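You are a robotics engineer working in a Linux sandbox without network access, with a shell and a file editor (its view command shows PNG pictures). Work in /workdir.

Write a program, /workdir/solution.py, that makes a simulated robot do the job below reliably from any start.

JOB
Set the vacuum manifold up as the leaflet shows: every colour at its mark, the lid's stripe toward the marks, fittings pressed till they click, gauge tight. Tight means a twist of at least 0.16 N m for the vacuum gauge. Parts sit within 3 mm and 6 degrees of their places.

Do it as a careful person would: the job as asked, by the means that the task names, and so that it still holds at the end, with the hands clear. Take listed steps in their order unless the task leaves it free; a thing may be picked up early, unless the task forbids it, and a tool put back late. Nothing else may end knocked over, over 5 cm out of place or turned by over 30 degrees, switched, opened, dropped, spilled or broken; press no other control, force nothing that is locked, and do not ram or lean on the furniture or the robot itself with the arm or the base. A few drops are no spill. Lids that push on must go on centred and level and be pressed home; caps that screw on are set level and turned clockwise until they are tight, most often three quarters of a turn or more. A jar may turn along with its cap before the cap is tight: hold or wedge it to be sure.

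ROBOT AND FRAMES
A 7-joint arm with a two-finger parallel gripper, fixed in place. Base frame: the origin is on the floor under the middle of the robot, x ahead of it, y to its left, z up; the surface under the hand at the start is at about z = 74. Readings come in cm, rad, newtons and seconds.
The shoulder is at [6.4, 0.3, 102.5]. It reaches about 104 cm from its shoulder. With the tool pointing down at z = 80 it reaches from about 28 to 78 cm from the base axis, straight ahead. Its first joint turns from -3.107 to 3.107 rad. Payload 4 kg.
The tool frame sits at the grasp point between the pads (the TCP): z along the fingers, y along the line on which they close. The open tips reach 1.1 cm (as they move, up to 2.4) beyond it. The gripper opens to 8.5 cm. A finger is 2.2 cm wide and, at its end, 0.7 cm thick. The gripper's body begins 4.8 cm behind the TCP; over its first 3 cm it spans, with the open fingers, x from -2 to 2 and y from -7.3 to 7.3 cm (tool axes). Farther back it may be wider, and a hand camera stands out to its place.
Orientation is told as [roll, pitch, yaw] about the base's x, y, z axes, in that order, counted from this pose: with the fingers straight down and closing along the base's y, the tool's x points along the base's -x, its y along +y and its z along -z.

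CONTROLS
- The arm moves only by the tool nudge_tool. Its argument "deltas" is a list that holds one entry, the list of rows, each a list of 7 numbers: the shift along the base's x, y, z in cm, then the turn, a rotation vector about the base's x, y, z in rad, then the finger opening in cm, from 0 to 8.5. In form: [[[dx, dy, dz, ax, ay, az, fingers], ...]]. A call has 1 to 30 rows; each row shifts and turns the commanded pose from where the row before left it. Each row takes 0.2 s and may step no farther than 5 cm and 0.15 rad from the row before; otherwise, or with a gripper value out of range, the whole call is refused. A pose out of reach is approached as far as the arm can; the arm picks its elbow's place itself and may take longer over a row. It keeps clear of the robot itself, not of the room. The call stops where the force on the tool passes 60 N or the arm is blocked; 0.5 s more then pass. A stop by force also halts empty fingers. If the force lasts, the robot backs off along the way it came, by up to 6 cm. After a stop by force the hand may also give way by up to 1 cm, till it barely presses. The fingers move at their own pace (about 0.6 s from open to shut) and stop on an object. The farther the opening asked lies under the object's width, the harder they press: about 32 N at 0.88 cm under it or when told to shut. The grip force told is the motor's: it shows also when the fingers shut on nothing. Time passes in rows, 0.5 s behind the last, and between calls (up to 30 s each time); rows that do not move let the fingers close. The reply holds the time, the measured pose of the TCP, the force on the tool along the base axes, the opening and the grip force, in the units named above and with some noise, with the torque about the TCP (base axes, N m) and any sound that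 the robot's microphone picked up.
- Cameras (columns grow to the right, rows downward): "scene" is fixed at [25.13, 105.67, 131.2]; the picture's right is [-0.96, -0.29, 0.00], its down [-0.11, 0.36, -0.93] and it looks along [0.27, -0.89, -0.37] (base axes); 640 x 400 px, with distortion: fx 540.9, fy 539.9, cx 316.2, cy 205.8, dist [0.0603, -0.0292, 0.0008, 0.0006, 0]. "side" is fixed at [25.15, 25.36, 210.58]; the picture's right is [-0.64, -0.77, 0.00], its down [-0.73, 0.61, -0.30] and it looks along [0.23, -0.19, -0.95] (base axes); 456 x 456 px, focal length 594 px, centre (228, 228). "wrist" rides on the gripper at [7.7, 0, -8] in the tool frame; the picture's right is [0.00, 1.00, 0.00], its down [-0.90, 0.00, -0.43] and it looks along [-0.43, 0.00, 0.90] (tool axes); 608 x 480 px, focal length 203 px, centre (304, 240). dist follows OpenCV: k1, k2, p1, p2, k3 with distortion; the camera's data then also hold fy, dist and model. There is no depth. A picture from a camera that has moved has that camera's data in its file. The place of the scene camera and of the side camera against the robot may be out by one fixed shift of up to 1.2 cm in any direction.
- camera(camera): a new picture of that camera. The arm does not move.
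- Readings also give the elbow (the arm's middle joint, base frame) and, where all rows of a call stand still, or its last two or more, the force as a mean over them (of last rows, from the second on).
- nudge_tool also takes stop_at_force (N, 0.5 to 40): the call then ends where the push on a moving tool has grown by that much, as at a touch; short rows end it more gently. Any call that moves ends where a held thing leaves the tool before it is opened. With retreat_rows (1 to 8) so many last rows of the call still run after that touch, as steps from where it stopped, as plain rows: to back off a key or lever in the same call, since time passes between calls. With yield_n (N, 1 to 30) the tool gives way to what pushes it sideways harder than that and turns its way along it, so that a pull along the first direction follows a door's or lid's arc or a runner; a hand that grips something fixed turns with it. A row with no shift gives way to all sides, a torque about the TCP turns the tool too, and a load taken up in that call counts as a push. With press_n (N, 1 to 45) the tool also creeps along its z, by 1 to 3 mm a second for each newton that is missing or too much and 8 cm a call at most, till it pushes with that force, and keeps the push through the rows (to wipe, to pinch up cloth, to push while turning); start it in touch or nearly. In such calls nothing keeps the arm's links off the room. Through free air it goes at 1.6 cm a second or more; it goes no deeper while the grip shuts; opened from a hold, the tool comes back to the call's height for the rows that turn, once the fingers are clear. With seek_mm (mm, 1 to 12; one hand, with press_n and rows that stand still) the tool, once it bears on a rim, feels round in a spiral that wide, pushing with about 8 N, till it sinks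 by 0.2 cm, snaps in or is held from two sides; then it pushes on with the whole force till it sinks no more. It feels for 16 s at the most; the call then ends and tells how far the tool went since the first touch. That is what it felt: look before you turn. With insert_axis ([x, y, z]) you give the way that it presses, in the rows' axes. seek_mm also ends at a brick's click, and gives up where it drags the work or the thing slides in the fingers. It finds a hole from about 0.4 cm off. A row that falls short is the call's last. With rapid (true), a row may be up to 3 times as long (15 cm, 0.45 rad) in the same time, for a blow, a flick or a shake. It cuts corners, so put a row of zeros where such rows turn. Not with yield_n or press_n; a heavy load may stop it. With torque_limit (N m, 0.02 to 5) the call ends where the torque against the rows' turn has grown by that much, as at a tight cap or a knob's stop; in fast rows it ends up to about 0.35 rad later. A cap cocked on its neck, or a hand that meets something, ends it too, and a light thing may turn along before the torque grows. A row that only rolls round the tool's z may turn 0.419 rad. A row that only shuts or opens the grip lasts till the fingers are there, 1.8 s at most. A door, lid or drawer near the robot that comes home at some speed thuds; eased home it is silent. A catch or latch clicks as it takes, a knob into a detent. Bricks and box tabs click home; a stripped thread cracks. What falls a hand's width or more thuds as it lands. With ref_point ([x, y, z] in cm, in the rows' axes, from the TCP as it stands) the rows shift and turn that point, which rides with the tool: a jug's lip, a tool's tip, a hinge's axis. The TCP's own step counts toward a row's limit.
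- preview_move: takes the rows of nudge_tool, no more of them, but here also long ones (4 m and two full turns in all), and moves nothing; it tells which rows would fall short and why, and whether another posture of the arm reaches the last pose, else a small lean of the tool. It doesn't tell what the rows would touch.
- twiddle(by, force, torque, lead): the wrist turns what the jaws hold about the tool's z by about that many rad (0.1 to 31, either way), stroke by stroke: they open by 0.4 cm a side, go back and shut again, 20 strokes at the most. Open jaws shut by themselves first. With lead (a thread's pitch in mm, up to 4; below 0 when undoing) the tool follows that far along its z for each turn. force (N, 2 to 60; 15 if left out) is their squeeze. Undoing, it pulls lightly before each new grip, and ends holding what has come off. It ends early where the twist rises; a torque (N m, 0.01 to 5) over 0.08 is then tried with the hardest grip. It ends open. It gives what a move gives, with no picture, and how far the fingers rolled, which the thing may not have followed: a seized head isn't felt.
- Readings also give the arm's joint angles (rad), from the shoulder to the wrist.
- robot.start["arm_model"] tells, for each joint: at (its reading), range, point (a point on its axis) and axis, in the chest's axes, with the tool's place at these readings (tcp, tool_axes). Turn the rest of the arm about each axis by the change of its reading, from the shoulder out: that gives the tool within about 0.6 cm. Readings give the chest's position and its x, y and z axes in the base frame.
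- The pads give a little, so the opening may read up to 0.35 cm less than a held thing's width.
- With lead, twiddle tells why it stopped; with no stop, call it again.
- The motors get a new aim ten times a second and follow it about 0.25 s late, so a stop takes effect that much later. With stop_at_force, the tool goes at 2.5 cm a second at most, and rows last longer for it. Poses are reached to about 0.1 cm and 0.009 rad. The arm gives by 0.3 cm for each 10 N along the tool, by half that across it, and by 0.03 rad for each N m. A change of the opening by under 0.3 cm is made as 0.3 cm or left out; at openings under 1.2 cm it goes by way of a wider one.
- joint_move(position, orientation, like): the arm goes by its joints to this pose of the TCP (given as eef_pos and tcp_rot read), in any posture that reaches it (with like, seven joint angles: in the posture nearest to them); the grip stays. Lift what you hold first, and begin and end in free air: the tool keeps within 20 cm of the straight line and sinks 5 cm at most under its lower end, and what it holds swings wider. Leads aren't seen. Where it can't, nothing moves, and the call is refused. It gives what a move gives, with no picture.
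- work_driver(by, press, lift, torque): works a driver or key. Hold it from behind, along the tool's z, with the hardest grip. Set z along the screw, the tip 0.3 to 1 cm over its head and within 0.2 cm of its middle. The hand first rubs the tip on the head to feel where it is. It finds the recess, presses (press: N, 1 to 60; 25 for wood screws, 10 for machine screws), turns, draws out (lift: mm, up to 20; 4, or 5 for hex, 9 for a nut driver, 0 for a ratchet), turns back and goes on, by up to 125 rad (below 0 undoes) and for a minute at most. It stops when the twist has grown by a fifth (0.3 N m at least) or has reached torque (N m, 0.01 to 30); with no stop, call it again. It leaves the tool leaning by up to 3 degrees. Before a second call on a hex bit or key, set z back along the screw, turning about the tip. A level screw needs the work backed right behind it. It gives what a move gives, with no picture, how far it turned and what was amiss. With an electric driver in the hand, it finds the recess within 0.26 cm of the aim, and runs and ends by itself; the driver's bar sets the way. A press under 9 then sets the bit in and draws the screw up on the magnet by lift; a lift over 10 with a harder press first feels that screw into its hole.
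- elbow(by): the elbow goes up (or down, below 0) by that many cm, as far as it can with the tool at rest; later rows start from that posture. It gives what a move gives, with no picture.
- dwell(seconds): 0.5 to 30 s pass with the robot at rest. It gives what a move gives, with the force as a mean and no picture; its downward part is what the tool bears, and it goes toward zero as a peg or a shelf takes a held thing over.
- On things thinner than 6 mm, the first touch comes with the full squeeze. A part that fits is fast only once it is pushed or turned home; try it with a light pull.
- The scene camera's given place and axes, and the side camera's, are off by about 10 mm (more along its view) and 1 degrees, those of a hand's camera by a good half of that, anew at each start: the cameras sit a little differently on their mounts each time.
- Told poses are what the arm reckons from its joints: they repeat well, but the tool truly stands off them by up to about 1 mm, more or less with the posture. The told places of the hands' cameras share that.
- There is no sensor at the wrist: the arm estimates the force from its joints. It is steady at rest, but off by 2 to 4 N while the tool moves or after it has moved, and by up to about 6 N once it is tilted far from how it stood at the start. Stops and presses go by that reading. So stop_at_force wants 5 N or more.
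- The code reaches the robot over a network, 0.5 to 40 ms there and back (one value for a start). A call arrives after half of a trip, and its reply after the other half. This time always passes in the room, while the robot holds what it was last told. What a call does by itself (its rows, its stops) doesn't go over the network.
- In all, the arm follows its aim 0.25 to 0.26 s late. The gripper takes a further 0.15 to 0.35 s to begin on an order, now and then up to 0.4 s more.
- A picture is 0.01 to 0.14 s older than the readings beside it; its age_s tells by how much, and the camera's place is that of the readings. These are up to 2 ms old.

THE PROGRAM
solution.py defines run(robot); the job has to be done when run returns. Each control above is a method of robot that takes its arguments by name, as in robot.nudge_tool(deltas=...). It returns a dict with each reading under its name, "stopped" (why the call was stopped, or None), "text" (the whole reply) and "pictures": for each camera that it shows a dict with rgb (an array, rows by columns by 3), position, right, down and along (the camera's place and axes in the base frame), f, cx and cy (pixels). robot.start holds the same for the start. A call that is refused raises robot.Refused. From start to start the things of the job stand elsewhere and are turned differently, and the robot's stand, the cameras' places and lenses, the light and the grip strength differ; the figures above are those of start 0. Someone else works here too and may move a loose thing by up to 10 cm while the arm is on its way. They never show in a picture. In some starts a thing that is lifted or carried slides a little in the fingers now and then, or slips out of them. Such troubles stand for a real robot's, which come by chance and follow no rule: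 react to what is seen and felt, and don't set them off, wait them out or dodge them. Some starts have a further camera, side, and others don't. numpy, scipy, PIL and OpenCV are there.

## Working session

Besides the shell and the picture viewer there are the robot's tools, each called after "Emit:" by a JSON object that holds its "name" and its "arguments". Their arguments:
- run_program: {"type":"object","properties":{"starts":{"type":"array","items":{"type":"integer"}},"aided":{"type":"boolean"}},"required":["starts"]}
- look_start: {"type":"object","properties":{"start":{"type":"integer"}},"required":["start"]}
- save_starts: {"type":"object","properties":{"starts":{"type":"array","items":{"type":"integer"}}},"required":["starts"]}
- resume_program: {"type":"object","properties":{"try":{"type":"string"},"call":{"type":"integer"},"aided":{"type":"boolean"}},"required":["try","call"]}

Start 0 reads:
clock: 0.0
eef_pos: [45.95, -2.2, 102.53]
tcp_rot: [0.0, 0.0, -0.002]
force: [0.0, 0.0, 0.0]
torque: [0.0, 0.0, 0.0]
opening: 8.53
gripper_force: 0.0
joint angles: [2.18, -0.869, 1.363, 1.674, 0.848, 1.662, 2.318]
elbow: [25.01, -25.39, 130.11]
chest position: [-0.0, -0.01, 102.49]
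chest axes: [[1.0, 0.0, 0.0], [0.0, 1.0, 0.0], [0.0, 0.0, 1.0]]
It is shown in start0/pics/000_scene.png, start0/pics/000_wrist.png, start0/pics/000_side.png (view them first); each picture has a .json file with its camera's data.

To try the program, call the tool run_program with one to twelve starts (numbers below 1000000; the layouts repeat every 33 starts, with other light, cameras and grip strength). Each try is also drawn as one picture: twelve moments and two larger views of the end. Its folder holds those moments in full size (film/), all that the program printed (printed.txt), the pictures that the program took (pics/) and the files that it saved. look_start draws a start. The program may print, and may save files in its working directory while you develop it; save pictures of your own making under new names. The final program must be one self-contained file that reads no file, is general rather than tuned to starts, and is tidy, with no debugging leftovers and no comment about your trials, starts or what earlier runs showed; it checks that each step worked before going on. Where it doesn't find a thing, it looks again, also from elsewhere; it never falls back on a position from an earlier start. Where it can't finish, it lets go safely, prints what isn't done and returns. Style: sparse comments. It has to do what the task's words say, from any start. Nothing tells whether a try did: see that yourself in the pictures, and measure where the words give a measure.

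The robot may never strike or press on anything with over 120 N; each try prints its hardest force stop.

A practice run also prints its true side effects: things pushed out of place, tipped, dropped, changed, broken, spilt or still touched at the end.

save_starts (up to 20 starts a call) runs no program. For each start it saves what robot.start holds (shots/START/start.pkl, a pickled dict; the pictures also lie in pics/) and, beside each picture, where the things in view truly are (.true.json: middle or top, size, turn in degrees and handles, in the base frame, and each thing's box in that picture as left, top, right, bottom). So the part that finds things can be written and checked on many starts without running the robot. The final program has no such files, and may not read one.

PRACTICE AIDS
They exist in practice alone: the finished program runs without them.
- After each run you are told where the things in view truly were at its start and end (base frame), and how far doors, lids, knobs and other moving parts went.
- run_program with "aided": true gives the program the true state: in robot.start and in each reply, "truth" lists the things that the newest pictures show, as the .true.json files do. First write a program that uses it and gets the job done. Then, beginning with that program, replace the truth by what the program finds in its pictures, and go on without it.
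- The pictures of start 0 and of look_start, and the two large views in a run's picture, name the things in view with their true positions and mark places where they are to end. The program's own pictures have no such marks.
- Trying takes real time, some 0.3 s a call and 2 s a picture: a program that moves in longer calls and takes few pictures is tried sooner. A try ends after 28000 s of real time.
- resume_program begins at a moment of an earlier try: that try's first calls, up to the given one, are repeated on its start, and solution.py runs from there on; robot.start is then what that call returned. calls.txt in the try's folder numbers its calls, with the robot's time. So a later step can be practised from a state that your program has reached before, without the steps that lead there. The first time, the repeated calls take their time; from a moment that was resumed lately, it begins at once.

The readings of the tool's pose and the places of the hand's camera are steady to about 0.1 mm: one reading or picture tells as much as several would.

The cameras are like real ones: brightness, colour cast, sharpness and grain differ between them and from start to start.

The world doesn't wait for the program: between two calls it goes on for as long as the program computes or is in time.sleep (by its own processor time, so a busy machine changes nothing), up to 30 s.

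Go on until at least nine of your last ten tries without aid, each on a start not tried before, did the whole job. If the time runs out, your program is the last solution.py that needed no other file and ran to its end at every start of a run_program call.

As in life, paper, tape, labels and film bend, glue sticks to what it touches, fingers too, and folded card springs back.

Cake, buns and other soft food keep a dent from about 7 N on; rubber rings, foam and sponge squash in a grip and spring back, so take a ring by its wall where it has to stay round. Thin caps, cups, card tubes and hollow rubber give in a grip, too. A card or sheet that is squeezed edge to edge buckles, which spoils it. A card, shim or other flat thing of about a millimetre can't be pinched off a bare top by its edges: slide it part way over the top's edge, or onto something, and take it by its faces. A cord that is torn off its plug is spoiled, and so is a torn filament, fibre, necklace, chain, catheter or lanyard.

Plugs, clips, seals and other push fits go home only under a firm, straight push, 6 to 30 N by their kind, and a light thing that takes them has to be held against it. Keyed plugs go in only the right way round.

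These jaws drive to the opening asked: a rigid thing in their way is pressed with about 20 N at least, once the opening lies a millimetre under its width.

```bash
cd /workdir; ls -laR . | head -50; for f in start0/pics/*.json; do echo $f; cat $f; echo; done; nproc; python3 -V; python3 -c "import cv2, scipy, numpy; print(cv2.__version__, scipy.__version__, numpy.__version__)"
```

```text
.:
total 16
drwxr-xr-x  4 agent agent 4096 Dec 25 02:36 .
drwxr-xr-x 22 root  root  4096 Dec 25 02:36 ..
drwxr-xr-x  2 agent agent 4096 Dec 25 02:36 pics
drwxr-xr-x  3 agent agent 4096 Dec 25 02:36 start0

./pics:
total 8
drwxr-xr-x 2 agent agent 4096 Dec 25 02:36 .
drwxr-xr-x 4 agent agent 4096 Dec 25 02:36 ..

./start0:
total 12
drwxr-xr-x 3 agent agent 4096 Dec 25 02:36 .
drwxr-xr-x 4 agent agent 4096 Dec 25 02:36 ..
drwxr-xr-x 2 agent agent 4096 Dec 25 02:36 pics

./start0/pics:
total 1160
drwxr-xr-x 2 agent agent   4096 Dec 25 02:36 .
drwxr-xr-x 3 agent agent   4096 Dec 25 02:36 ..
-rw-r--r-- 1 agent agent    274 Jan  1  1970 000_scene.json
-rw-r--r-- 1 agent agent 430364 Jan  1  1970 000_scene.png
-rw-r--r-- 1 agent agent    195 Jan  1  1970 000_side.json
-rw-r--r-- 1 agent agent 376882 Jan  1  1970 000_side.png
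-rw-r--r-- 1 agent agent    195 Jan  1  1970 000_wrist.json
-rw-r--r-- 1 agent agent 348879 Jan  1  1970 000_wrist.png
start0/pics/000_scene.json
{"position": [25.13, 105.67, 131.2], "right": [-0.958, -0.2868, 0.0], "down": [-0.1067, 0.3562, -0.9283], "along": [0.2663, -0.8893, -0.3718], "f": 540.9, "cx": 316.2, "cy": 205.8, "fy": 539.9, "dist": [0.0603, -0.0292, 0.0008, 0.0006, 0], "model": "radial", "age_s": 0.023}
start0/pics/000_side.json
{"position": [25.15, 25.36, 210.58], "right": [-0.6421, -0.7667, 0.0], "down": [-0.7306, 0.6119, -0.303], "along": [0.2323, -0.1945, -0.953], "f": 593.6, "cx": 228.0, "cy": 228.0, "age_s": 0.032}
start0/pics/000_wrist.json
{"position": [38.18, -2.08, 110.55], "right": [0.0026, 1.0, -0.0015], "down": [0.9029, -0.0016, 0.4299], "along": [0.4299, -0.0024, -0.9029], "f": 202.7, "cx": 304.0, "cy": 240.0, "age_s": 0.042}
2
Python 3.13.15
4.12.0 1.16.1 2.3.5
```

View /workdir/start0/pics/000_scene.png

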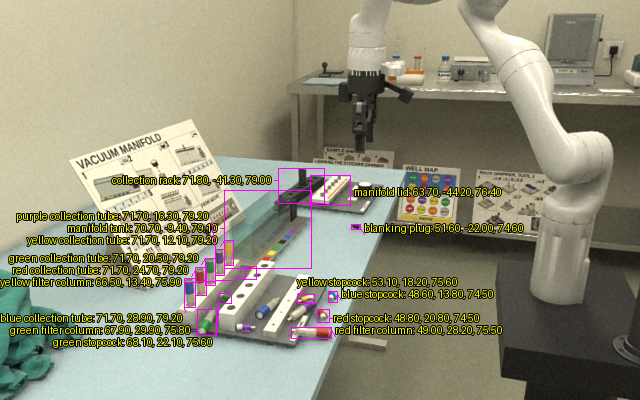

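View /workdir/start0/pics/000_wrist.png

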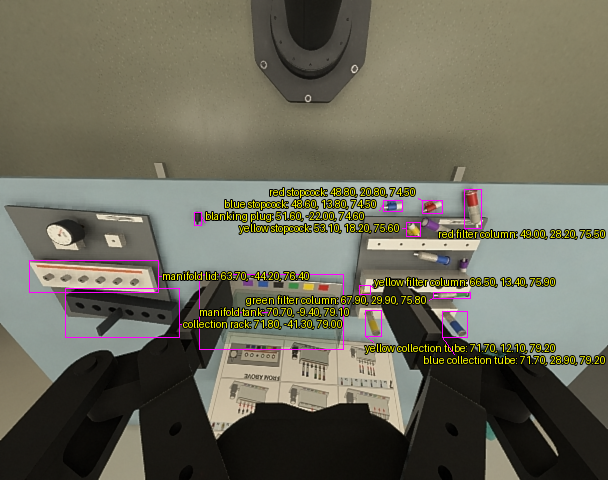

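View /workdir/start0/pics/000_side.png

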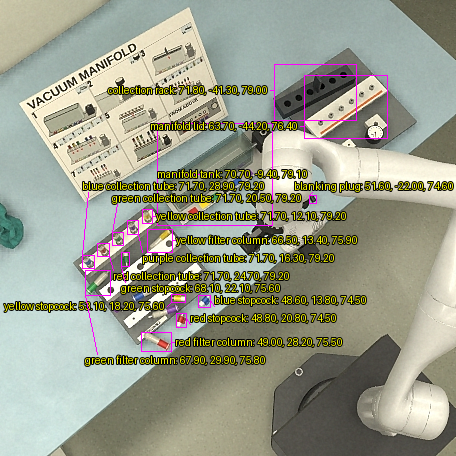

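Emit:
{"name": "save_starts", "arguments": {"starts": [0,1,2,3,4,5,6,7,8,9,10,11,12,13,14,15,16,17,18,19]}}

```text
shots/0: start.pkl, pics/000_scene.true.json, pics/000_wrist.true.json, pics/000_side.true.json
shots/1: start.pkl, pics/000_scene.true.json, pics/000_wrist.true.json, pics/000_side.true.json
shots/2: start.pkl, pics/000_scene.true.json, pics/000_wrist.true.json, pics/000_side.true.json
shots/3: start.pkl, pics/000_scene.true.json, pics/000_wrist.true.json, pics/000_side.true.json
shots/4: start.pkl, pics/000_scene.true.json, pics/000_wrist.true.json, pics/000_side.true.json
shots/5: start.pkl, pics/000_scene.true.json, pics/000_wrist.true.json, pics/000_side.true.json
shots/6: start.pkl, pics/000_scene.true.json, pics/000_wrist.true.json, pics/000_side.true.json
shots/7: start.pkl, pics/000_scene.true.json, pics/000_wrist.true.json, pics/000_side.true.json
shots/8: start.pkl, pics/000_scene.true.json, pics/000_wrist.true.json, pics/000_side.true.json
shots/9: start.pkl, pics/000_scene.true.json, pics/000_wrist.true.json, pics/000_side.true.json
shots/10: start.pkl, pics/000_scene.true.json, pics/000_wrist.true.json, pics/000_side.true.json
shots/11: start.pkl, pics/000_scene.true.json, pics/000_wrist.true.json, pics/000_side.true.json
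shots/12: start.pkl, pics/000_scene.true.json, pics/000_wrist.true.json, pics/000_side.true.json
shots/13: start.pkl, pics/000_scene.true.json, pics/000_wrist.true.json, pics/000_side.true.json
shots/14: start.pkl, pics/000_scene.true.json, pics/000_wrist.true.json, pics/000_side.true.json
shots/15: start.pkl, pics/000_scene.true.json, pics/000_wrist.true.json, pics/000_side.true.json
shots/16: start.pkl, pics/000_scene.true.json, pics/000_wrist.true.json, pics/000_side.true.json
shots/17: start.pkl, pics/000_scene.true.json, pics/000_wrist.true.json, pics/000_side.true.json
shots/18: start.pkl, pics/000_scene.true.json, pics/000_wrist.true.json, pics/000_side.true.json
shots/19: start.pkl, pics/000_scene.true.json, pics/000_wrist.true.json, pics/000_side.true.json
```

```bash
cd /workdir; ls -R shots/0; cat shots/0/pics/000_side.true.json; echo; python3 -c "
import pickle
d=pickle.load(open('shots/0/start.pkl','rb'))
for k,v in d.items():
    if k=='pictures':
        for c,p in v.items(): print(c,{a:(b.shape if hasattr(b,'shape') and a=='rgb' else b) for a,b in p.items()})
    else: print(k,v)
"
```

```text
shots/0:
pics
start.pkl

shots/0/pics:
000_scene.json
000_scene.png
000_scene.true.json
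000_side.json
000_side.png
000_side.true.json
000_wrist.json
000_wrist.png
000_wrist.true.json
{"time_s": 0.0, "things": [{"name": "manifold tank", "centre": [70.7, -9.4, 79.1], "size": [31.0, 11.0, 10.2], "yaw": -94.0, "tilt": 0, "foot_top_z": [74.0, 84.2], "box": [157, 123, 272, 225]}, {"name": "collection rack", "centre": [71.8, -41.3, 79.0], "size": [21.1, 4.5, 7.9], "yaw": 79.0, "tilt": 0, "foot_top_z": [75.1, 83.0], "box": [274, 64, 356, 120]}, {"name": "manifold lid", "centre": [63.7, -44.2, 76.4], "size": [22.4, 5.8, 2.7], "yaw": -94.0, "tilt": 0, "foot_top_z": [75.1, 77.8], "box": [304, 75, 387, 138]}, {"name": "red collection tube", "centre": [71.7, 24.7, 79.2], "size": [1.6, 1.6, 7.6], "yaw": -90.0, "tilt": 0, "foot_top_z": [75.4, 83.0], "box": [97, 243, 109, 256]}, {"name": "yellow collection tube", "centre": [71.7, 12.1, 79.2], "size": [1.6, 1.6, 7.6], "yaw": -90.0, "tilt": 0, "foot_top_z": [75.4, 83.0], "box": [142, 209, 152, 223]}, {"name": "green collection tube", "centre": [71.7, 20.5, 79.2], "size": [1.6, 1.6, 7.6], "yaw": -90.0, "tilt": 0, "foot_top_z": [75.4, 83.0], "box": [112, 232, 123, 245]}, {"name": "blue collection tube", "centre": [71.7, 28.9, 79.2], "size": [1.6, 1.6, 7.6], "yaw": -90.0, "tilt": 0, "foot_top_z": [75.4, 83.0], "box": [82, 255, 94, 268]}, {"name": "purple collection tube", "centre": [71.7, 16.3, 79.2], "size": [1.6, 1.6, 7.6], "yaw": -90.0, "tilt": 0, "foot_top_z": [75.4, 83.0], "box": [127, 220, 138, 234]}, {"name": "red stopcock", "centre": [48.8, 20.8, 74.5], "size": [1.2, 1.8, 3.2], "yaw": -149.0, "tilt": 90, "foot_top_z": [73.6, 75.4], "box": [176, 313, 186, 327]}, {"name": "red filter column", "centre": [49.0, 28.2, 75.5], "size": [1.9, 1.9, 7.0], "yaw": -108.0, "tilt": 100, "foot_top_z": [73.8, 77.2], "box": [141, 332, 171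, 351]}, {"name": "yellow stopcock", "centre": [53.1, 18.2, 75.6], "size": [1.2, 1.8, 3.2], "yaw": -45.0, "tilt": 90, "foot_top_z": [74.7, 76.5], "box": [171, 294, 185, 302]}, {"name": "yellow filter column", "centre": [66.5, 13.4, 75.9], "size": [1.9, 1.9, 7.0], "yaw": 12.0, "tilt": 88, "foot_top_z": [74.6, 77.2], "box": [147, 229, 172, 252]}, {"name": "green stopcock", "centre": [68.1, 22.1, 75.6], "size": [1.2, 1.8, 3.2], "yaw": 59.0, "tilt": 90, "foot_top_z": [74.7, 76.5], "box": [121, 252, 129, 266]}, {"name": "green filter column", "centre": [67.9, 29.9, 75.8], "size": [1.9, 1.9, 7.0], "yaw": -173.0, "tilt": 90, "foot_top_z": [74.7, 77.0], "box": [85, 270, 110, 295]}, {"name": "blanking plug", "centre": [51.6, -22.0, 74.6], "size": [1.2, 1.2, 2.4], "yaw": -13.0, "tilt": 90, "foot_top_z": [74.0, 75.2], "box": [309, 195, 316, 203]}, {"name": "blue stopcock", "centre": [48.6, 13.8, 74.5], "size": [1.2, 1.8, 3.2], "yaw": -173.0, "tilt": 90, "foot_top_z": [73.6, 75.4], "box": [198, 295, 210, 307]}]}
stopped None
text clock: 0.0
eef_pos: [45.95, -2.2, 102.53]
tcp_rot: [0.0, 0.0, -0.002]
force: [0.0, 0.0, 0.0]
torque: [0.0, 0.0, 0.0]
opening: 8.53
gripper_force: 0.0
joint angles: [2.18, -0.869, 1.363, 1.674, 0.848, 1.662, 2.318]
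elbow: [25.01, -25.39, 130.11]
chest position: [-0.0, -0.01, 102.49]
chest axes: [[1.0, 0.0, 0.0], [0.0, 1.0, 0.0], [0.0, 0.0, 1.0]]
clock 0.0
eef_pos [45.95, -2.2, 102.53]
tcp_rot [0.0, 0.0, -0.002]
force [0.0, 0.0, 0.0]
torque [0.0, 0.0, 0.0]
opening 8.53
gripper_force 0.0
joint angles [2.18, -0.869, 1.363, 1.674, 0.848, 1.662, 2.318]
elbow [25.01, -25.39, 130.11]
chest position [-0.0, -0.01, 102.49]
chest axes [[1.0, 0.0, 0.0], [0.0, 1.0, 0.0], [0.0, 0.0, 1.0]]
scene {'position': array([ 25.13, 105.67, 131.2 ]), 'right': array([-0.958 , -0.2868,  0.    ]), 'down': array([-0.1067,  0.3562, -0.9283]), 'along': array([ 0.2663, -0.8893, -0.3718]), 'f': 540.9, 'cx': 316.2, 'cy': 205.8, 'fy': 539.9, 'dist': array([ 0.0603, -0.0292,  0.0008,  0.0006,  0.    ]), 'model': 'radial', 'age_s': 0.023, 'rgb': (400, 640, 3)}
wrist {'position': array([ 38.18,  -2.08, 110.55]), 'right': array([ 0.0026,  1.    , -0.0015]), 'down': array([ 0.9029, -0.0016,  0.4299]), 'along': array([ 0.4299, -0.0024, -0.9029]), 'f': 202.7, 'cx': 304.0, 'cy': 240.0, 'age_s': 0.042, 'rgb': (480, 608, 3)}
side {'position': array([ 25.15,  25.36, 210.58]), 'right': array([-0.6421, -0.7667,  0.    ]), 'down': array([-0.7306,  0.6119, -0.303 ]), 'along': array([ 0.2323, -0.1945, -0.953 ]), 'f': 593.6, 'cx': 228.0, 'cy': 228.0, 'age_s': 0.032, 'rgb': (456, 456, 3)}
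arm_model {'at': [2.18061, -0.86848, 1.36258, 1.67342, 0.8484, 1.6619, 2.31692], 'range': [[-3.05433, 3.05433], [-2.19911, 2.19911], [-3.05433, 3.05433], [0.03491, 2.53073], [-3.05433, 3.05433], [-2.04204, 2.04204], [-3.05433, 3.05433]], 'point': [[6.0, 0.0, -12.84], [6.44, 0.31, 0.0], [16.16, -12.49, 13.59], [25.02, -25.4, 27.66], [38.79, -9.92, 30.03], [45.95, -2.17, 30.99], [45.94, -2.17, 14.24]], 'axis': [[0.0, 0.0, 1.0], [-0.8198, -0.5727, 0.0], [-0.4371, 0.6257, -0.646], [-0.5315, 0.3997, 0.7468], [-0.677, -0.7304, -0.0908], [-0.7334, 0.6798, -0.0005], [-0.0003, 0.0005, 1.0]], 'slides': [False, False, False, False, False, False, False], 'tcp': [45.94, -2.18, 0.04], 'tool_axes': [[-1.0, 0.0014, -0.0003], [0.0014, 1.0, -0.0005], [0.0003, -0.0005, -1.0]]}
```

```bash
cd /workdir; mkdir -p v; python3 -c "
import pickle,cv2,numpy as np
d=pickle.load(open('shots/0/start.pkl','rb'))
for c,p in d['pictures'].items():
    im=p['rgb'][:,:,::-1]
    cv2.imwrite(f'v/s0_{c}.png',cv2.resize(im,None,fx=2.5,fy=2.5,interpolation=cv2.INTER_CUBIC))
"
python3 - <<'E'
import json,glob
for s in range(20):
    T={}
    for c in ['scene','wrist','side']:
        try:
            for t in json.load(open(f'/workdir/shots/{s}/pics/000_{c}.true.json'))['things']: T[t['name']]=t
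        except Exception as e: print(s,c,e)
    if s<5:
        print('--',s)
        for n,t in sorted(T.items()): print(n,{k:v for k,v in t.items() if k not in('name','box')})
E
```

```text
-- 0
blanking plug {'centre': [51.6, -22.0, 74.6], 'size': [1.2, 1.2, 2.4], 'yaw': -13.0, 'tilt': 90, 'foot_top_z': [74.0, 75.2]}
blue collection tube {'centre': [71.7, 28.9, 79.2], 'size': [1.6, 1.6, 7.6], 'yaw': -90.0, 'tilt': 0, 'foot_top_z': [75.4, 83.0]}
blue stopcock {'centre': [48.6, 13.8, 74.5], 'size': [1.2, 1.8, 3.2], 'yaw': -173.0, 'tilt': 90, 'foot_top_z': [73.6, 75.4]}
collection rack {'centre': [71.8, -41.3, 79.0], 'size': [21.1, 4.5, 7.9], 'yaw': 79.0, 'tilt': 0, 'foot_top_z': [75.1, 83.0]}
green collection tube {'centre': [71.7, 20.5, 79.2], 'size': [1.6, 1.6, 7.6], 'yaw': -90.0, 'tilt': 0, 'foot_top_z': [75.4, 83.0]}
green filter column {'centre': [67.9, 29.9, 75.8], 'size': [1.9, 1.9, 7.0], 'yaw': -173.0, 'tilt': 90, 'foot_top_z': [74.7, 77.0]}
green stopcock {'centre': [68.1, 22.1, 75.6], 'size': [1.2, 1.8, 3.2], 'yaw': 59.0, 'tilt': 90, 'foot_top_z': [74.7, 76.5]}
manifold lid {'centre': [63.7, -44.2, 76.4], 'size': [22.4, 5.8, 2.7], 'yaw': -94.0, 'tilt': 0, 'foot_top_z': [75.1, 77.8]}
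manifold tank {'centre': [70.7, -9.4, 79.1], 'size': [31.0, 11.0, 10.2], 'yaw': -94.0, 'tilt': 0, 'foot_top_z': [74.0, 84.2]}
purple collection tube {'centre': [71.7, 16.3, 79.2], 'size': [1.6, 1.6, 7.6], 'yaw': -90.0, 'tilt': 0, 'foot_top_z': [75.4, 83.0]}
red collection tube {'centre': [71.7, 24.7, 79.2], 'size': [1.6, 1.6, 7.6], 'yaw': -90.0, 'tilt': 0, 'foot_top_z': [75.4, 83.0]}
red filter column {'centre': [49.0, 28.2, 75.5], 'size': [1.9, 1.9, 7.0], 'yaw': -108.0, 'tilt': 100, 'foot_top_z': [73.8, 77.2]}
red stopcock {'centre': [48.8, 20.8, 74.5], 'size': [1.2, 1.8, 3.2], 'yaw': -149.0, 'tilt': 90, 'foot_top_z': [73.6, 75.4]}
yellow collection tube {'centre': [71.7, 12.1, 79.2], 'size': [1.6, 1.6, 7.6], 'yaw': -90.0, 'tilt': 0, 'foot_top_z': [75.4, 83.0]}
yellow filter column {'centre': [66.5, 13.4, 75.9], 'size': [1.9, 1.9, 7.0], 'yaw': 12.0, 'tilt': 88, 'foot_top_z': [74.6, 77.2]}
yellow stopcock {'centre': [53.1, 18.2, 75.6], 'size': [1.2, 1.8, 3.2], 'yaw': -45.0, 'tilt': 90, 'foot_top_z': [74.7, 76.5]}
-- 1
blanking plug {'centre': [47.7, -30.3, 74.6], 'size': [1.2, 1.2, 2.4], 'yaw': 74.0, 'tilt': 90, 'foot_top_z': [74.0, 75.2]}
blue collection tube {'centre': [71.7, 28.9, 79.2], 'size': [1.6, 1.6, 7.6], 'yaw': -90.0, 'tilt': 0, 'foot_top_z': [75.4, 83.0]}
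blue stopcock {'centre': [53.5, 24.5, 75.6], 'size': [1.2, 1.8, 3.2], 'yaw': 13.0, 'tilt': 90, 'foot_top_z': [74.8, 76.5]}
collection rack {'centre': [81.5, -45.6, 78.8], 'size': [21.1, 4.5, 7.9], 'yaw': -32.0, 'tilt': 5, 'foot_top_z': [74.0, 83.5]}
green collection tube {'centre': [71.7, 20.5, 79.2], 'size': [1.6, 1.6, 7.6], 'yaw': -90.0, 'tilt': 0, 'foot_top_z': [75.4, 83.0]}
green filter column {'centre': [48.8, 13.3, 75.2], 'size': [1.9, 1.9, 7.0], 'yaw': -179.0, 'tilt': 76, 'foot_top_z': [73.3, 77.2]}
green stopcock {'centre': [69.2, 24.2, 75.6], 'size': [1.2, 1.8, 3.2], 'yaw': -2.0, 'tilt': 90, 'foot_top_z': [74.7, 76.5]}
manifold lid {'centre': [64.0, -41.2, 76.4], 'size': [22.4, 5.8, 2.7], 'yaw': -88.0, 'tilt': 0, 'foot_top_z': [75.1, 77.8]}
manifold tank {'centre': [68.4, -10.3, 79.1], 'size': [31.0, 11.0, 10.2], 'yaw': -93.0, 'tilt': 0, 'foot_top_z': [74.0, 84.2]}
purple collection tube {'centre': [71.7, 16.3, 79.2], 'size': [1.6, 1.6, 7.6], 'yaw': -90.0, 'tilt': 0, 'foot_top_z': [75.4, 83.0]}
red collection tube {'centre': [71.7, 24.7, 79.2], 'size': [1.6, 1.6, 7.6], 'yaw': -90.0, 'tilt': 0, 'foot_top_z': [75.4, 83.0]}
red filter column {'centre': [47.8, 20.9, 74.8], 'size': [1.9, 1.9, 7.0], 'yaw': -157.0, 'tilt': 88, 'foot_top_z': [73.3, 76.3]}
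red stopcock {'centre': [55.4, 12.1, 77.1], 'size': [1.2, 1.8, 3.2], 'yaw': -90.0, 'tilt': 0, 'foot_top_z': [75.5, 78.7]}
yellow collection tube {'centre': [71.7, 12.1, 79.2], 'size': [1.6, 1.6, 7.6], 'yaw': -90.0, 'tilt': 0, 'foot_top_z': [75.4, 83.0]}
yellow filter column {'centre': [60.4, 14.2, 75.9], 'size': [1.9, 1.9, 7.0], 'yaw': -20.0, 'tilt': 88, 'foot_top_z': [74.6, 77.2]}
yellow stopcock {'centre': [58.7, 23.9, 75.6], 'size': [1.2, 1.8, 3.2], 'yaw': -70.0, 'tilt': 90, 'foot_top_z': [74.7, 76.5]}
-- 2
blanking plug {'centre': [48.0, -0.8, 74.6], 'size': [1.2, 1.2, 2.4], 'yaw': 38.0, 'tilt': 90, 'foot_top_z': [74.0, 75.2]}
blue collection tube {'centre': [61.7, 43.9, 79.2], 'size': [1.6, 1.6, 7.6], 'yaw': -90.0, 'tilt': 0, 'foot_top_z': [75.4, 83.0]}
blue stopcock {'centre': [48.7, 30.5, 75.6], 'size': [1.2, 1.8, 3.2], 'yaw': 93.0, 'tilt': 90, 'foot_top_z': [74.7, 76.5]}
collection rack {'centre': [65.9, -32.9, 78.9], 'size': [21.1, 4.5, 7.9], 'yaw': 3.0, 'tilt': 5, 'foot_top_z': [74.0, 83.8]}
green collection tube {'centre': [61.7, 35.5, 79.2], 'size': [1.6, 1.6, 7.6], 'yaw': -90.0, 'tilt': 0, 'foot_top_z': [75.4, 83.0]}
green filter column {'centre': [35.9, 31.1, 74.8], 'size': [1.9, 1.9, 7.0], 'yaw': -4.0, 'tilt': 88, 'foot_top_z': [73.5, 76.1]}
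green stopcock {'centre': [48.7, 45.3, 75.6], 'size': [1.2, 1.8, 3.2], 'yaw': 66.0, 'tilt': 90, 'foot_top_z': [74.7, 76.5]}
manifold lid {'centre': [54.8, -24.7, 76.4], 'size': [22.4, 5.8, 2.7], 'yaw': 3.0, 'tilt': 0, 'foot_top_z': [75.1, 77.8]}
manifold tank {'centre': [60.8, 5.9, 79.1], 'size': [31.0, 11.0, 10.2], 'yaw': -102.0, 'tilt': 0, 'foot_top_z': [74.0, 84.2]}
purple collection tube {'centre': [61.7, 31.3, 79.2], 'size': [1.6, 1.6, 7.6], 'yaw': -90.0, 'tilt': 0, 'foot_top_z': [75.4, 83.0]}
red collection tube {'centre': [61.7, 39.7, 79.2], 'size': [1.6, 1.6, 7.6], 'yaw': -90.0, 'tilt': 0, 'foot_top_z': [75.4, 83.0]}
red filter column {'centre': [49.8, 39.2, 75.9], 'size': [1.9, 1.9, 7.0], 'yaw': -32.0, 'tilt': 88, 'foot_top_z': [74.6, 77.2]}
red stopcock {'centre': [39.0, 39.8, 74.5], 'size': [1.2, 1.8, 3.2], 'yaw': 179.0, 'tilt': 90, 'foot_top_z': [73.6, 75.4]}
yellow collection tube {'centre': [61.7, 27.1, 79.2], 'size': [1.6, 1.6, 7.6], 'yaw': -90.0, 'tilt': 0, 'foot_top_z': [75.4, 83.0]}
yellow filter column {'centre': [53.7, 43.9, 78.9], 'size': [1.9, 1.9, 7.0], 'yaw': -90.0, 'tilt': 0, 'foot_top_z': [75.4, 82.4]}
yellow stopcock {'centre': [56.4, 32.8, 75.8], 'size': [1.2, 1.8, 3.2], 'yaw': -40.0, 'tilt': 90, 'foot_top_z': [75.0, 76.5]}
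-- 3
blanking plug {'centre': [35.6, -30.1, 74.6], 'size': [1.2, 1.2, 2.4], 'yaw': 131.0, 'tilt': 90, 'foot_top_z': [74.0, 75.2]}
blue collection tube {'centre': [56.7, 23.9, 79.2], 'size': [1.6, 1.6, 7.6], 'yaw': -90.0, 'tilt': 0, 'foot_top_z': [75.4, 83.0]}
blue stopcock {'centre': [43.8, 11.4, 75.6], 'size': [1.2, 1.8, 3.2], 'yaw': -132.0, 'tilt': 90, 'foot_top_z': [74.7, 76.5]}
collection rack {'centre': [67.3, -49.8, 78.8], 'size': [21.1, 4.5, 7.9], 'yaw': 136.0, 'tilt': 6, 'foot_top_z': [74.0, 83.7]}
green collection tube {'centre': [56.7, 15.5, 79.2], 'size': [1.6, 1.6, 7.6], 'yaw': -90.0, 'tilt': 0, 'foot_top_z': [75.4, 83.0]}
green filter column {'centre': [37.6, 25.6, 75.8], 'size': [1.9, 1.9, 7.0], 'yaw': 134.0, 'tilt': 90, 'foot_top_z': [74.7, 77.0]}
green stopcock {'centre': [52.5, 22.5, 75.6], 'size': [1.2, 1.8, 3.2], 'yaw': 168.0, 'tilt': 90, 'foot_top_z': [74.7, 76.5]}
manifold lid {'centre': [51.4, -47.1, 76.4], 'size': [22.4, 5.8, 2.7], 'yaw': -87.0, 'tilt': 0, 'foot_top_z': [75.1, 77.8]}
manifold tank {'centre': [54.2, -15.3, 79.1], 'size': [31.0, 11.0, 10.2], 'yaw': -85.0, 'tilt': 0, 'foot_top_z': [74.0, 84.2]}
purple collection tube {'centre': [56.7, 11.3, 79.2], 'size': [1.6, 1.6, 7.6], 'yaw': -90.0, 'tilt': 0, 'foot_top_z': [75.4, 83.0]}
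red collection tube {'centre': [56.7, 19.7, 79.2], 'size': [1.6, 1.6, 7.6], 'yaw': -90.0, 'tilt': 0, 'foot_top_z': [75.4, 83.0]}
red filter column {'centre': [44.9, 20.4, 75.9], 'size': [1.9, 1.9, 7.0], 'yaw': 173.0, 'tilt': 88, 'foot_top_z': [74.6, 77.2]}
red stopcock {'centre': [53.0, 26.0, 75.6], 'size': [1.2, 1.8, 3.2], 'yaw': 13.0, 'tilt': 90, 'foot_top_z': [74.7, 76.5]}
yellow collection tube {'centre': [56.7, 7.1, 79.2], 'size': [1.6, 1.6, 7.6], 'yaw': -90.0, 'tilt': 0, 'foot_top_z': [75.4, 83.0]}
yellow filter column {'centre': [33.1, 14.2, 75.1], 'size': [1.9, 1.9, 7.0], 'yaw': -49.0, 'tilt': 93, 'foot_top_z': [73.7, 76.6]}
yellow stopcock {'centre': [38.0, 21.0, 75.6], 'size': [1.2, 1.8, 3.2], 'yaw': 27.0, 'tilt': 90, 'foot_top_z': [74.7, 76.5]}
-- 4
blanking plug {'centre': [47.8, -3.5, 74.6], 'size': [1.2, 1.2, 2.4], 'yaw': -2.0, 'tilt': 90, 'foot_top_z': [74.0, 75.2]}
blue collection tube {'centre': [61.7, 43.9, 79.2], 'size': [1.6, 1.6, 7.6], 'yaw': -90.0, 'tilt': 0, 'foot_top_z': [75.4, 83.0]}
blue stopcock {'centre': [48.7, 42.0, 75.6], 'size': [1.2, 1.8, 3.2], 'yaw': 2.0, 'tilt': 90, 'foot_top_z': [74.7, 76.5]}
collection rack {'centre': [68.5, -31.3, 79.0], 'size': [21.1, 4.5, 7.9], 'yaw': -127.0, 'tilt': 0, 'foot_top_z': [75.1, 83.0]}
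green collection tube {'centre': [61.7, 35.5, 79.2], 'size': [1.6, 1.6, 7.6], 'yaw': -90.0, 'tilt': 0, 'foot_top_z': [75.4, 83.0]}
green filter column {'centre': [57.7, 46.2, 75.9], 'size': [1.9, 1.9, 7.0], 'yaw': -11.0, 'tilt': 87, 'foot_top_z': [74.5, 77.2]}
green stopcock {'centre': [50.2, 36.0, 75.6], 'size': [1.2, 1.8, 3.2], 'yaw': -58.0, 'tilt': 90, 'foot_top_z': [74.7, 76.5]}
manifold lid {'centre': [55.1, -31.6, 76.4], 'size': [22.4, 5.8, 2.7], 'yaw': -82.0, 'tilt': 0, 'foot_top_z': [75.1, 77.8]}
manifold tank {'centre': [60.8, 5.2, 79.1], 'size': [31.0, 11.0, 10.2], 'yaw': -91.0, 'tilt': 0, 'foot_top_z': [74.0, 84.2]}
purple collection tube {'centre': [61.7, 31.3, 79.2], 'size': [1.6, 1.6, 7.6], 'yaw': -90.0, 'tilt': 0, 'foot_top_z': [75.4, 83.0]}
red collection tube {'centre': [61.7, 39.7, 79.2], 'size': [1.6, 1.6, 7.6], 'yaw': -90.0, 'tilt': 0, 'foot_top_z': [75.4, 83.0]}
red filter column {'centre': [56.9, 26.5, 75.9], 'size': [1.9, 1.9, 7.0], 'yaw': 158.0, 'tilt': 88, 'foot_top_z': [74.6, 77.2]}
red stopcock {'centre': [37.5, 35.2, 74.5], 'size': [1.2, 1.8, 3.2], 'yaw': 17.0, 'tilt': 90, 'foot_top_z': [73.6, 75.4]}
yellow collection tube {'centre': [61.7, 27.1, 79.2], 'size': [1.6, 1.6, 7.6], 'yaw': -90.0, 'tilt': 0, 'foot_top_z': [75.4, 83.0]}
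yellow filter column {'centre': [53.7, 43.9, 78.9], 'size': [1.9, 1.9, 7.0], 'yaw': -90.0, 'tilt': 0, 'foot_top_z': [75.4, 82.4]}
yellow stopcock {'centre': [61.9, 47.8, 74.9], 'size': [1.2, 1.8, 3.2], 'yaw': 90.0, 'tilt': 90, 'foot_top_z': [73.8, 76.0]}
```

View /workdir/v/s0_side.png

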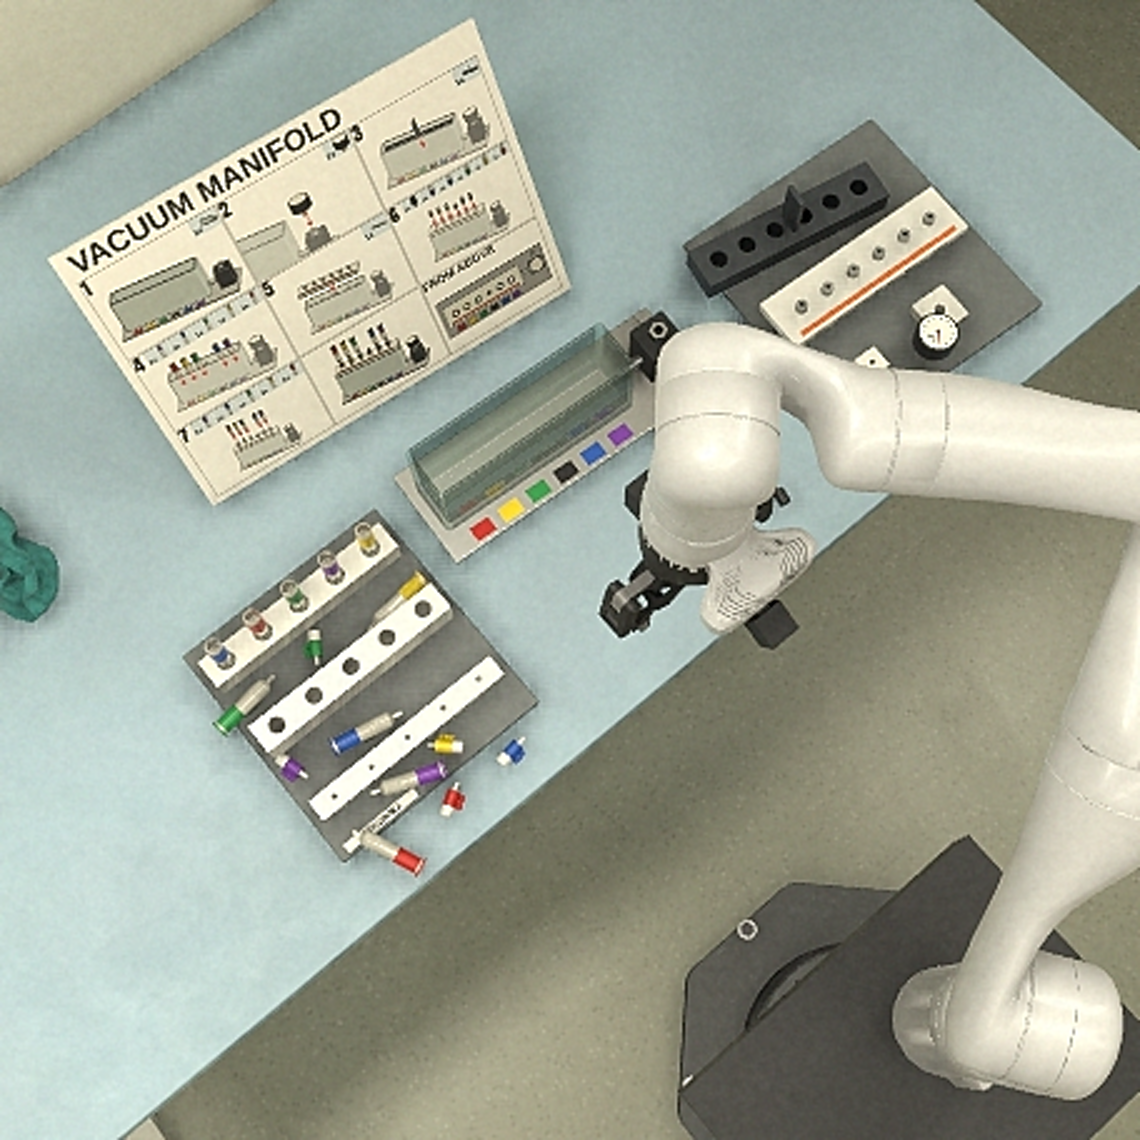

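View /workdir/v/s0_scene.png

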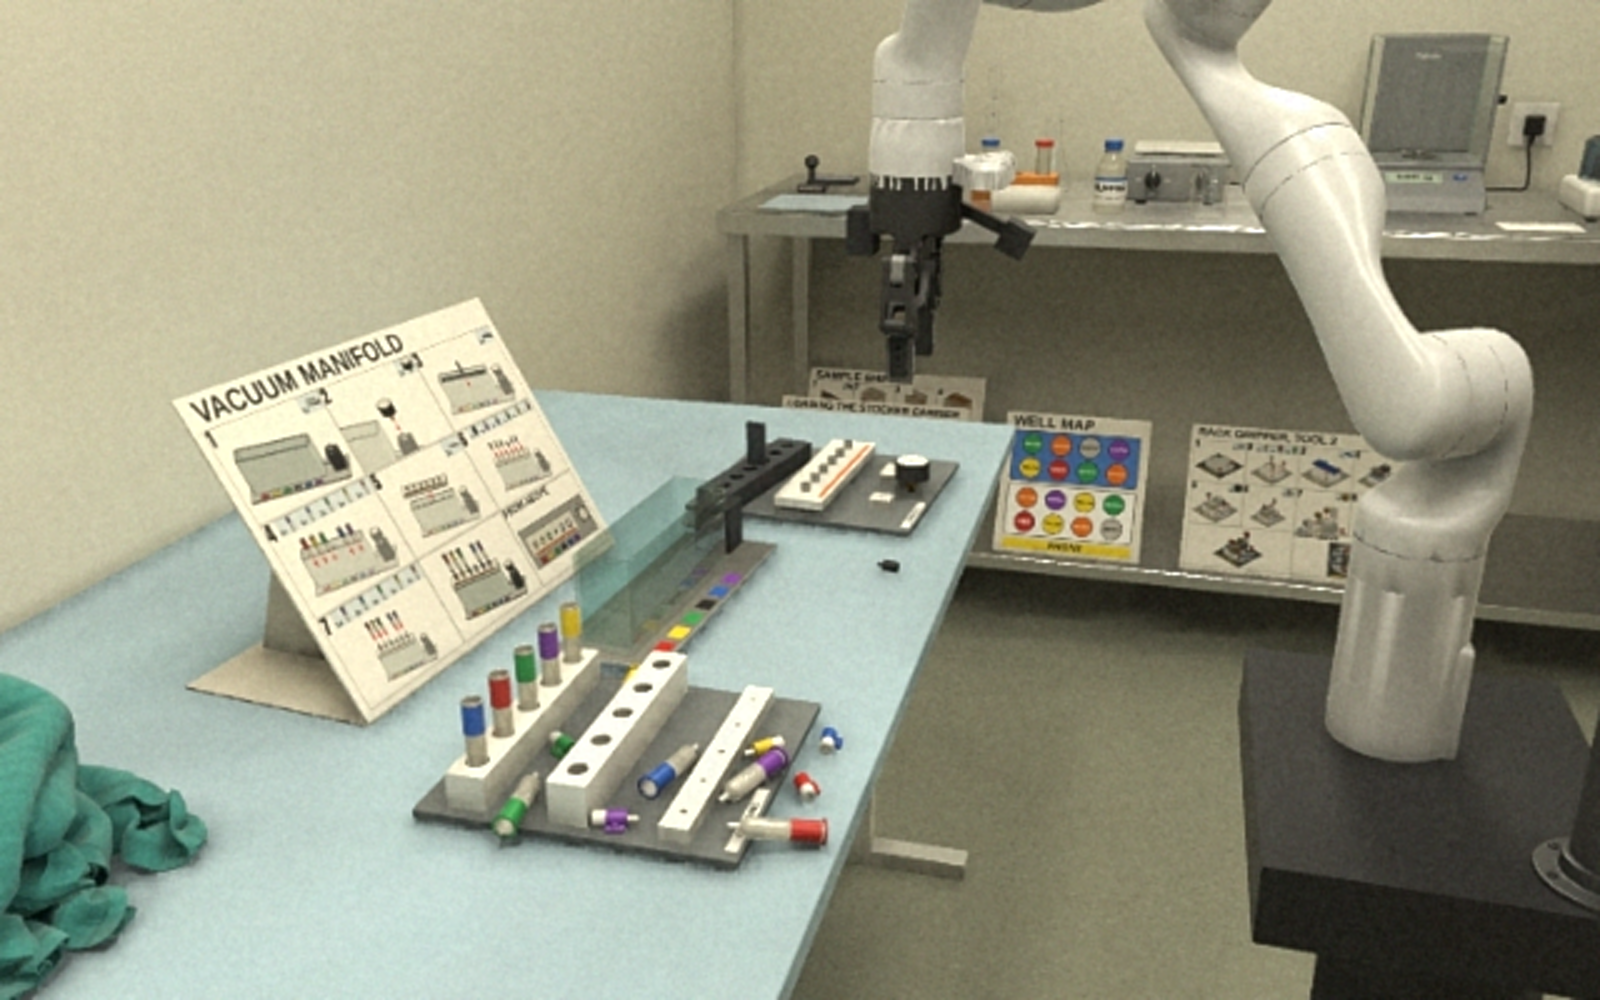

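View /workdir/v/s0_wrist.png

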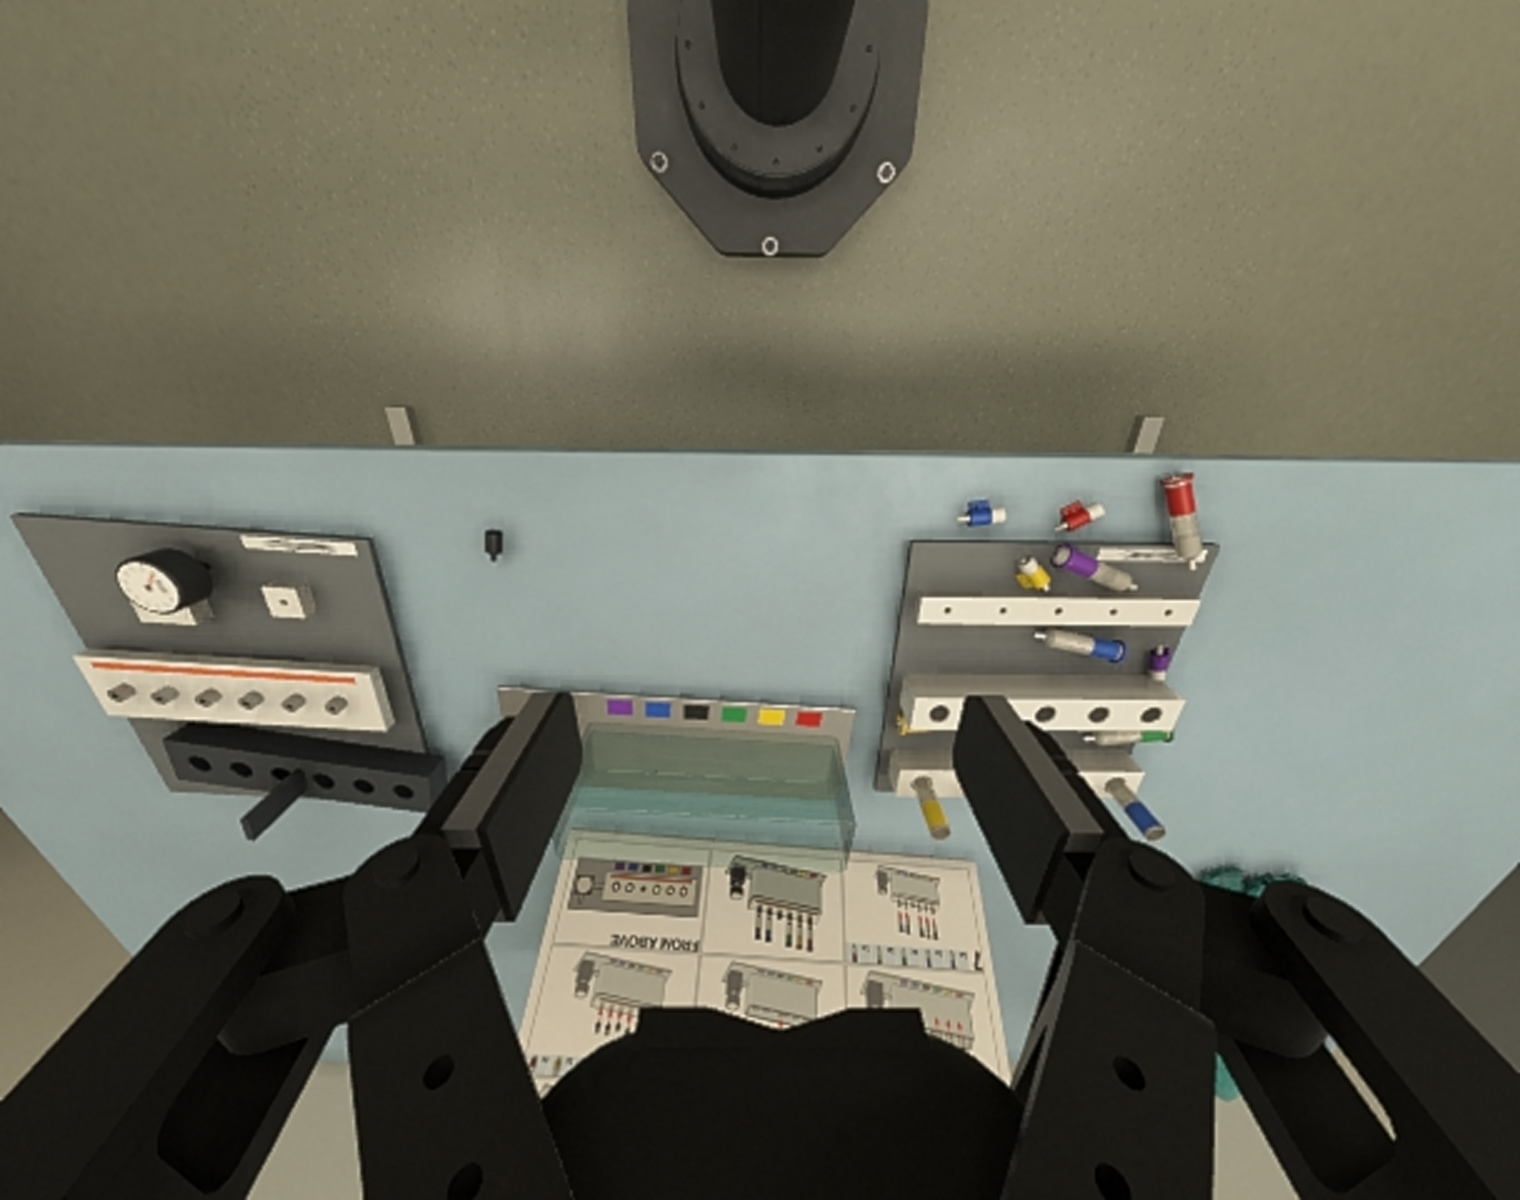

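Emit:
{"name": "save_starts", "arguments": {"starts": [20,21,22,23,24,25,26,27,28,29,30,31,32]}}

```text
shots/20: start.pkl, pics/000_scene.true.json, pics/000_wrist.true.json, pics/000_side.true.json
shots/21: start.pkl, pics/000_scene.true.json, pics/000_wrist.true.json, pics/000_side.true.json
shots/22: start.pkl, pics/000_scene.true.json, pics/000_wrist.true.json, pics/000_side.true.json
shots/23: start.pkl, pics/000_scene.true.json, pics/000_wrist.true.json, pics/000_side.true.json
shots/24: start.pkl, pics/000_scene.true.json, pics/000_wrist.true.json, pics/000_side.true.json
shots/25: start.pkl, pics/000_scene.true.json, pics/000_wrist.true.json, pics/000_side.true.json
shots/26: start.pkl, pics/000_scene.true.json, pics/000_wrist.true.json, pics/000_side.true.json
shots/27: start.pkl, pics/000_scene.true.json, pics/000_wrist.true.json, pics/000_side.true.json
shots/28: start.pkl, pics/000_scene.true.json, pics/000_wrist.true.json, pics/000_side.true.json
shots/29: start.pkl, pics/000_scene.true.json, pics/000_wrist.true.json, pics/000_side.true.json
shots/30: start.pkl, pics/000_scene.true.json, pics/000_wrist.true.json, pics/000_side.true.json
shots/31: start.pkl, pics/000_scene.true.json, pics/000_wrist.true.json, pics/000_side.true.json
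shots/32: start.pkl, pics/000_scene.true.json, pics/000_wrist.true.json, pics/000_side.true.json
```

```bash
cd /workdir; python3 - <<'E'
import pickle,cv2,numpy as np
ims=[]
for s in range(20):
    d=pickle.load(open(f'shots/{s}/start.pkl','rb'))
    p=d['pictures']
    print(s,d['eef_pos'],d['tcp_rot'],{c:(q['rgb'].shape,round(q['f'])) for c,q in p.items()})
    im=cv2.resize(p['side']['rgb'][:,:,::-1],(480,480)).copy()
    cv2.putText(im,str(s),(5,25),0,1,(0,0,255),2)
    ims.append(im)
for k in range(2):
    a=ims[k*12:k*12+12]
    while len(a)%4: a.append(a[0]*0)
    cv2.imwrite(f'v/sides{k}.png',np.vstack([np.hstack(a[i:i+4]) for i in range(0,len(a),4)]))
E
```

```text
0 [45.95, -2.2, 102.53] [0.0, 0.0, -0.002] {'scene': ((400, 640, 3), 541), 'wrist': ((480, 608, 3), 203), 'side': ((456, 456, 3), 594)}
1 [36.48, 27.95, 107.65] [0.0, 0.0, 0.0] {'scene': ((400, 640, 3), 541), 'wrist': ((480, 608, 3), 203), 'side': ((456, 456, 3), 481)}
2 [42.48, 17.58, 110.91] [0.0, 0.0, 0.0] {'scene': ((400, 640, 3), 540), 'wrist': ((480, 608, 3), 203), 'side': ((456, 456, 3), 377)}
3 [27.67, 32.54, 102.48] [0.0, 0.0, 0.0] {'scene': ((400, 640, 3), 440), 'wrist': ((480, 608, 3), 203), 'side': ((456, 456, 3), 459)}
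4 [51.43, -2.66, 100.37] [0.0, 0.0, 0.0] {'scene': ((400, 640, 3), 541), 'wrist': ((480, 608, 3), 203), 'side': ((456, 456, 3), 455)}
5 [49.78, 3.0, 100.56] [0.0, -0.002, 0.0] {'scene': ((400, 640, 3), 456), 'wrist': ((480, 608, 3), 203), 'side': ((456, 456, 3), 416)}
6 [42.24, -18.18, 110.26] [0.0, 0.0, 0.0] {'scene': ((400, 640, 3), 541), 'wrist': ((480, 608, 3), 203), 'side': ((456, 456, 3), 626)}
7 [45.77, 4.74, 110.2] [0.0, -0.002, 0.0] {'scene': ((400, 640, 3), 509), 'wrist': ((480, 608, 3), 203), 'side': ((456, 456, 3), 580)}
8 [45.26, 1.39, 106.39] [0.0, -0.002, 0.0] {'scene': ((400, 640, 3), 455), 'wrist': ((480, 608, 3), 203), 'side': ((456, 456, 3), 510)}
9 [45.0, -2.21, 108.21] [0.0, -0.002, 0.002] {'scene': ((400, 640, 3), 496), 'wrist': ((480, 608, 3), 203), 'side': ((456, 456, 3), 626)}
10 [33.59, 31.43, 103.85] [0.0, 0.0, 0.0] {'scene': ((400, 640, 3), 463), 'wrist': ((480, 608, 3), 203), 'side': ((456, 456, 3), 442)}
11 [43.89, 13.64, 110.17] [0.0, 0.0, 0.002] {'scene': ((400, 640, 3), 541), 'wrist': ((480, 608, 3), 203), 'side': ((456, 456, 3), 535)}
12 [26.0, 37.92, 107.14] [0.0, 0.0, 0.0] {'scene': ((400, 640, 3), 541), 'wrist': ((480, 608, 3), 203), 'side': ((456, 456, 3), 393)}
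13 [44.17, 12.77, 104.09] [0.0, 0.0, 0.0] {'scene': ((400, 640, 3), 430), 'wrist': ((480, 608, 3), 203), 'side': ((456, 456, 3), 391)}
14 [45.48, -6.91, 107.18] [0.0, 0.0, 0.002] {'scene': ((400, 640, 3), 473), 'wrist': ((480, 608, 3), 203), 'side': ((456, 456, 3), 609)}
15 [46.33, 14.79, 107.21] [0.0, 0.0, 0.003] {'scene': ((400, 640, 3), 541), 'wrist': ((480, 608, 3), 203), 'side': ((456, 456, 3), 476)}
16 [46.64, 16.72, 101.22] [0.0, 0.0, 0.0] {'scene': ((400, 640, 3), 517), 'wrist': ((480, 608, 3), 203), 'side': ((456, 456, 3), 626)}
17 [38.0, 25.94, 111.26] [0.0, 0.0, 0.0] {'scene': ((400, 640, 3), 491), 'wrist': ((480, 608, 3), 203), 'side': ((456, 456, 3), 466)}
18 [45.57, -6.76, 109.12] [0.0, -0.004, 0.002] {'scene': ((400, 640, 3), 461), 'wrist': ((480, 608, 3), 203), 'side': ((456, 456, 3), 464)}
19 [43.98, 13.4, 103.01] [0.0, 0.0, 0.0] {'scene': ((400, 640, 3), 468), 'wrist': ((480, 608, 3), 203), 'side': ((456, 456, 3), 469)}
```

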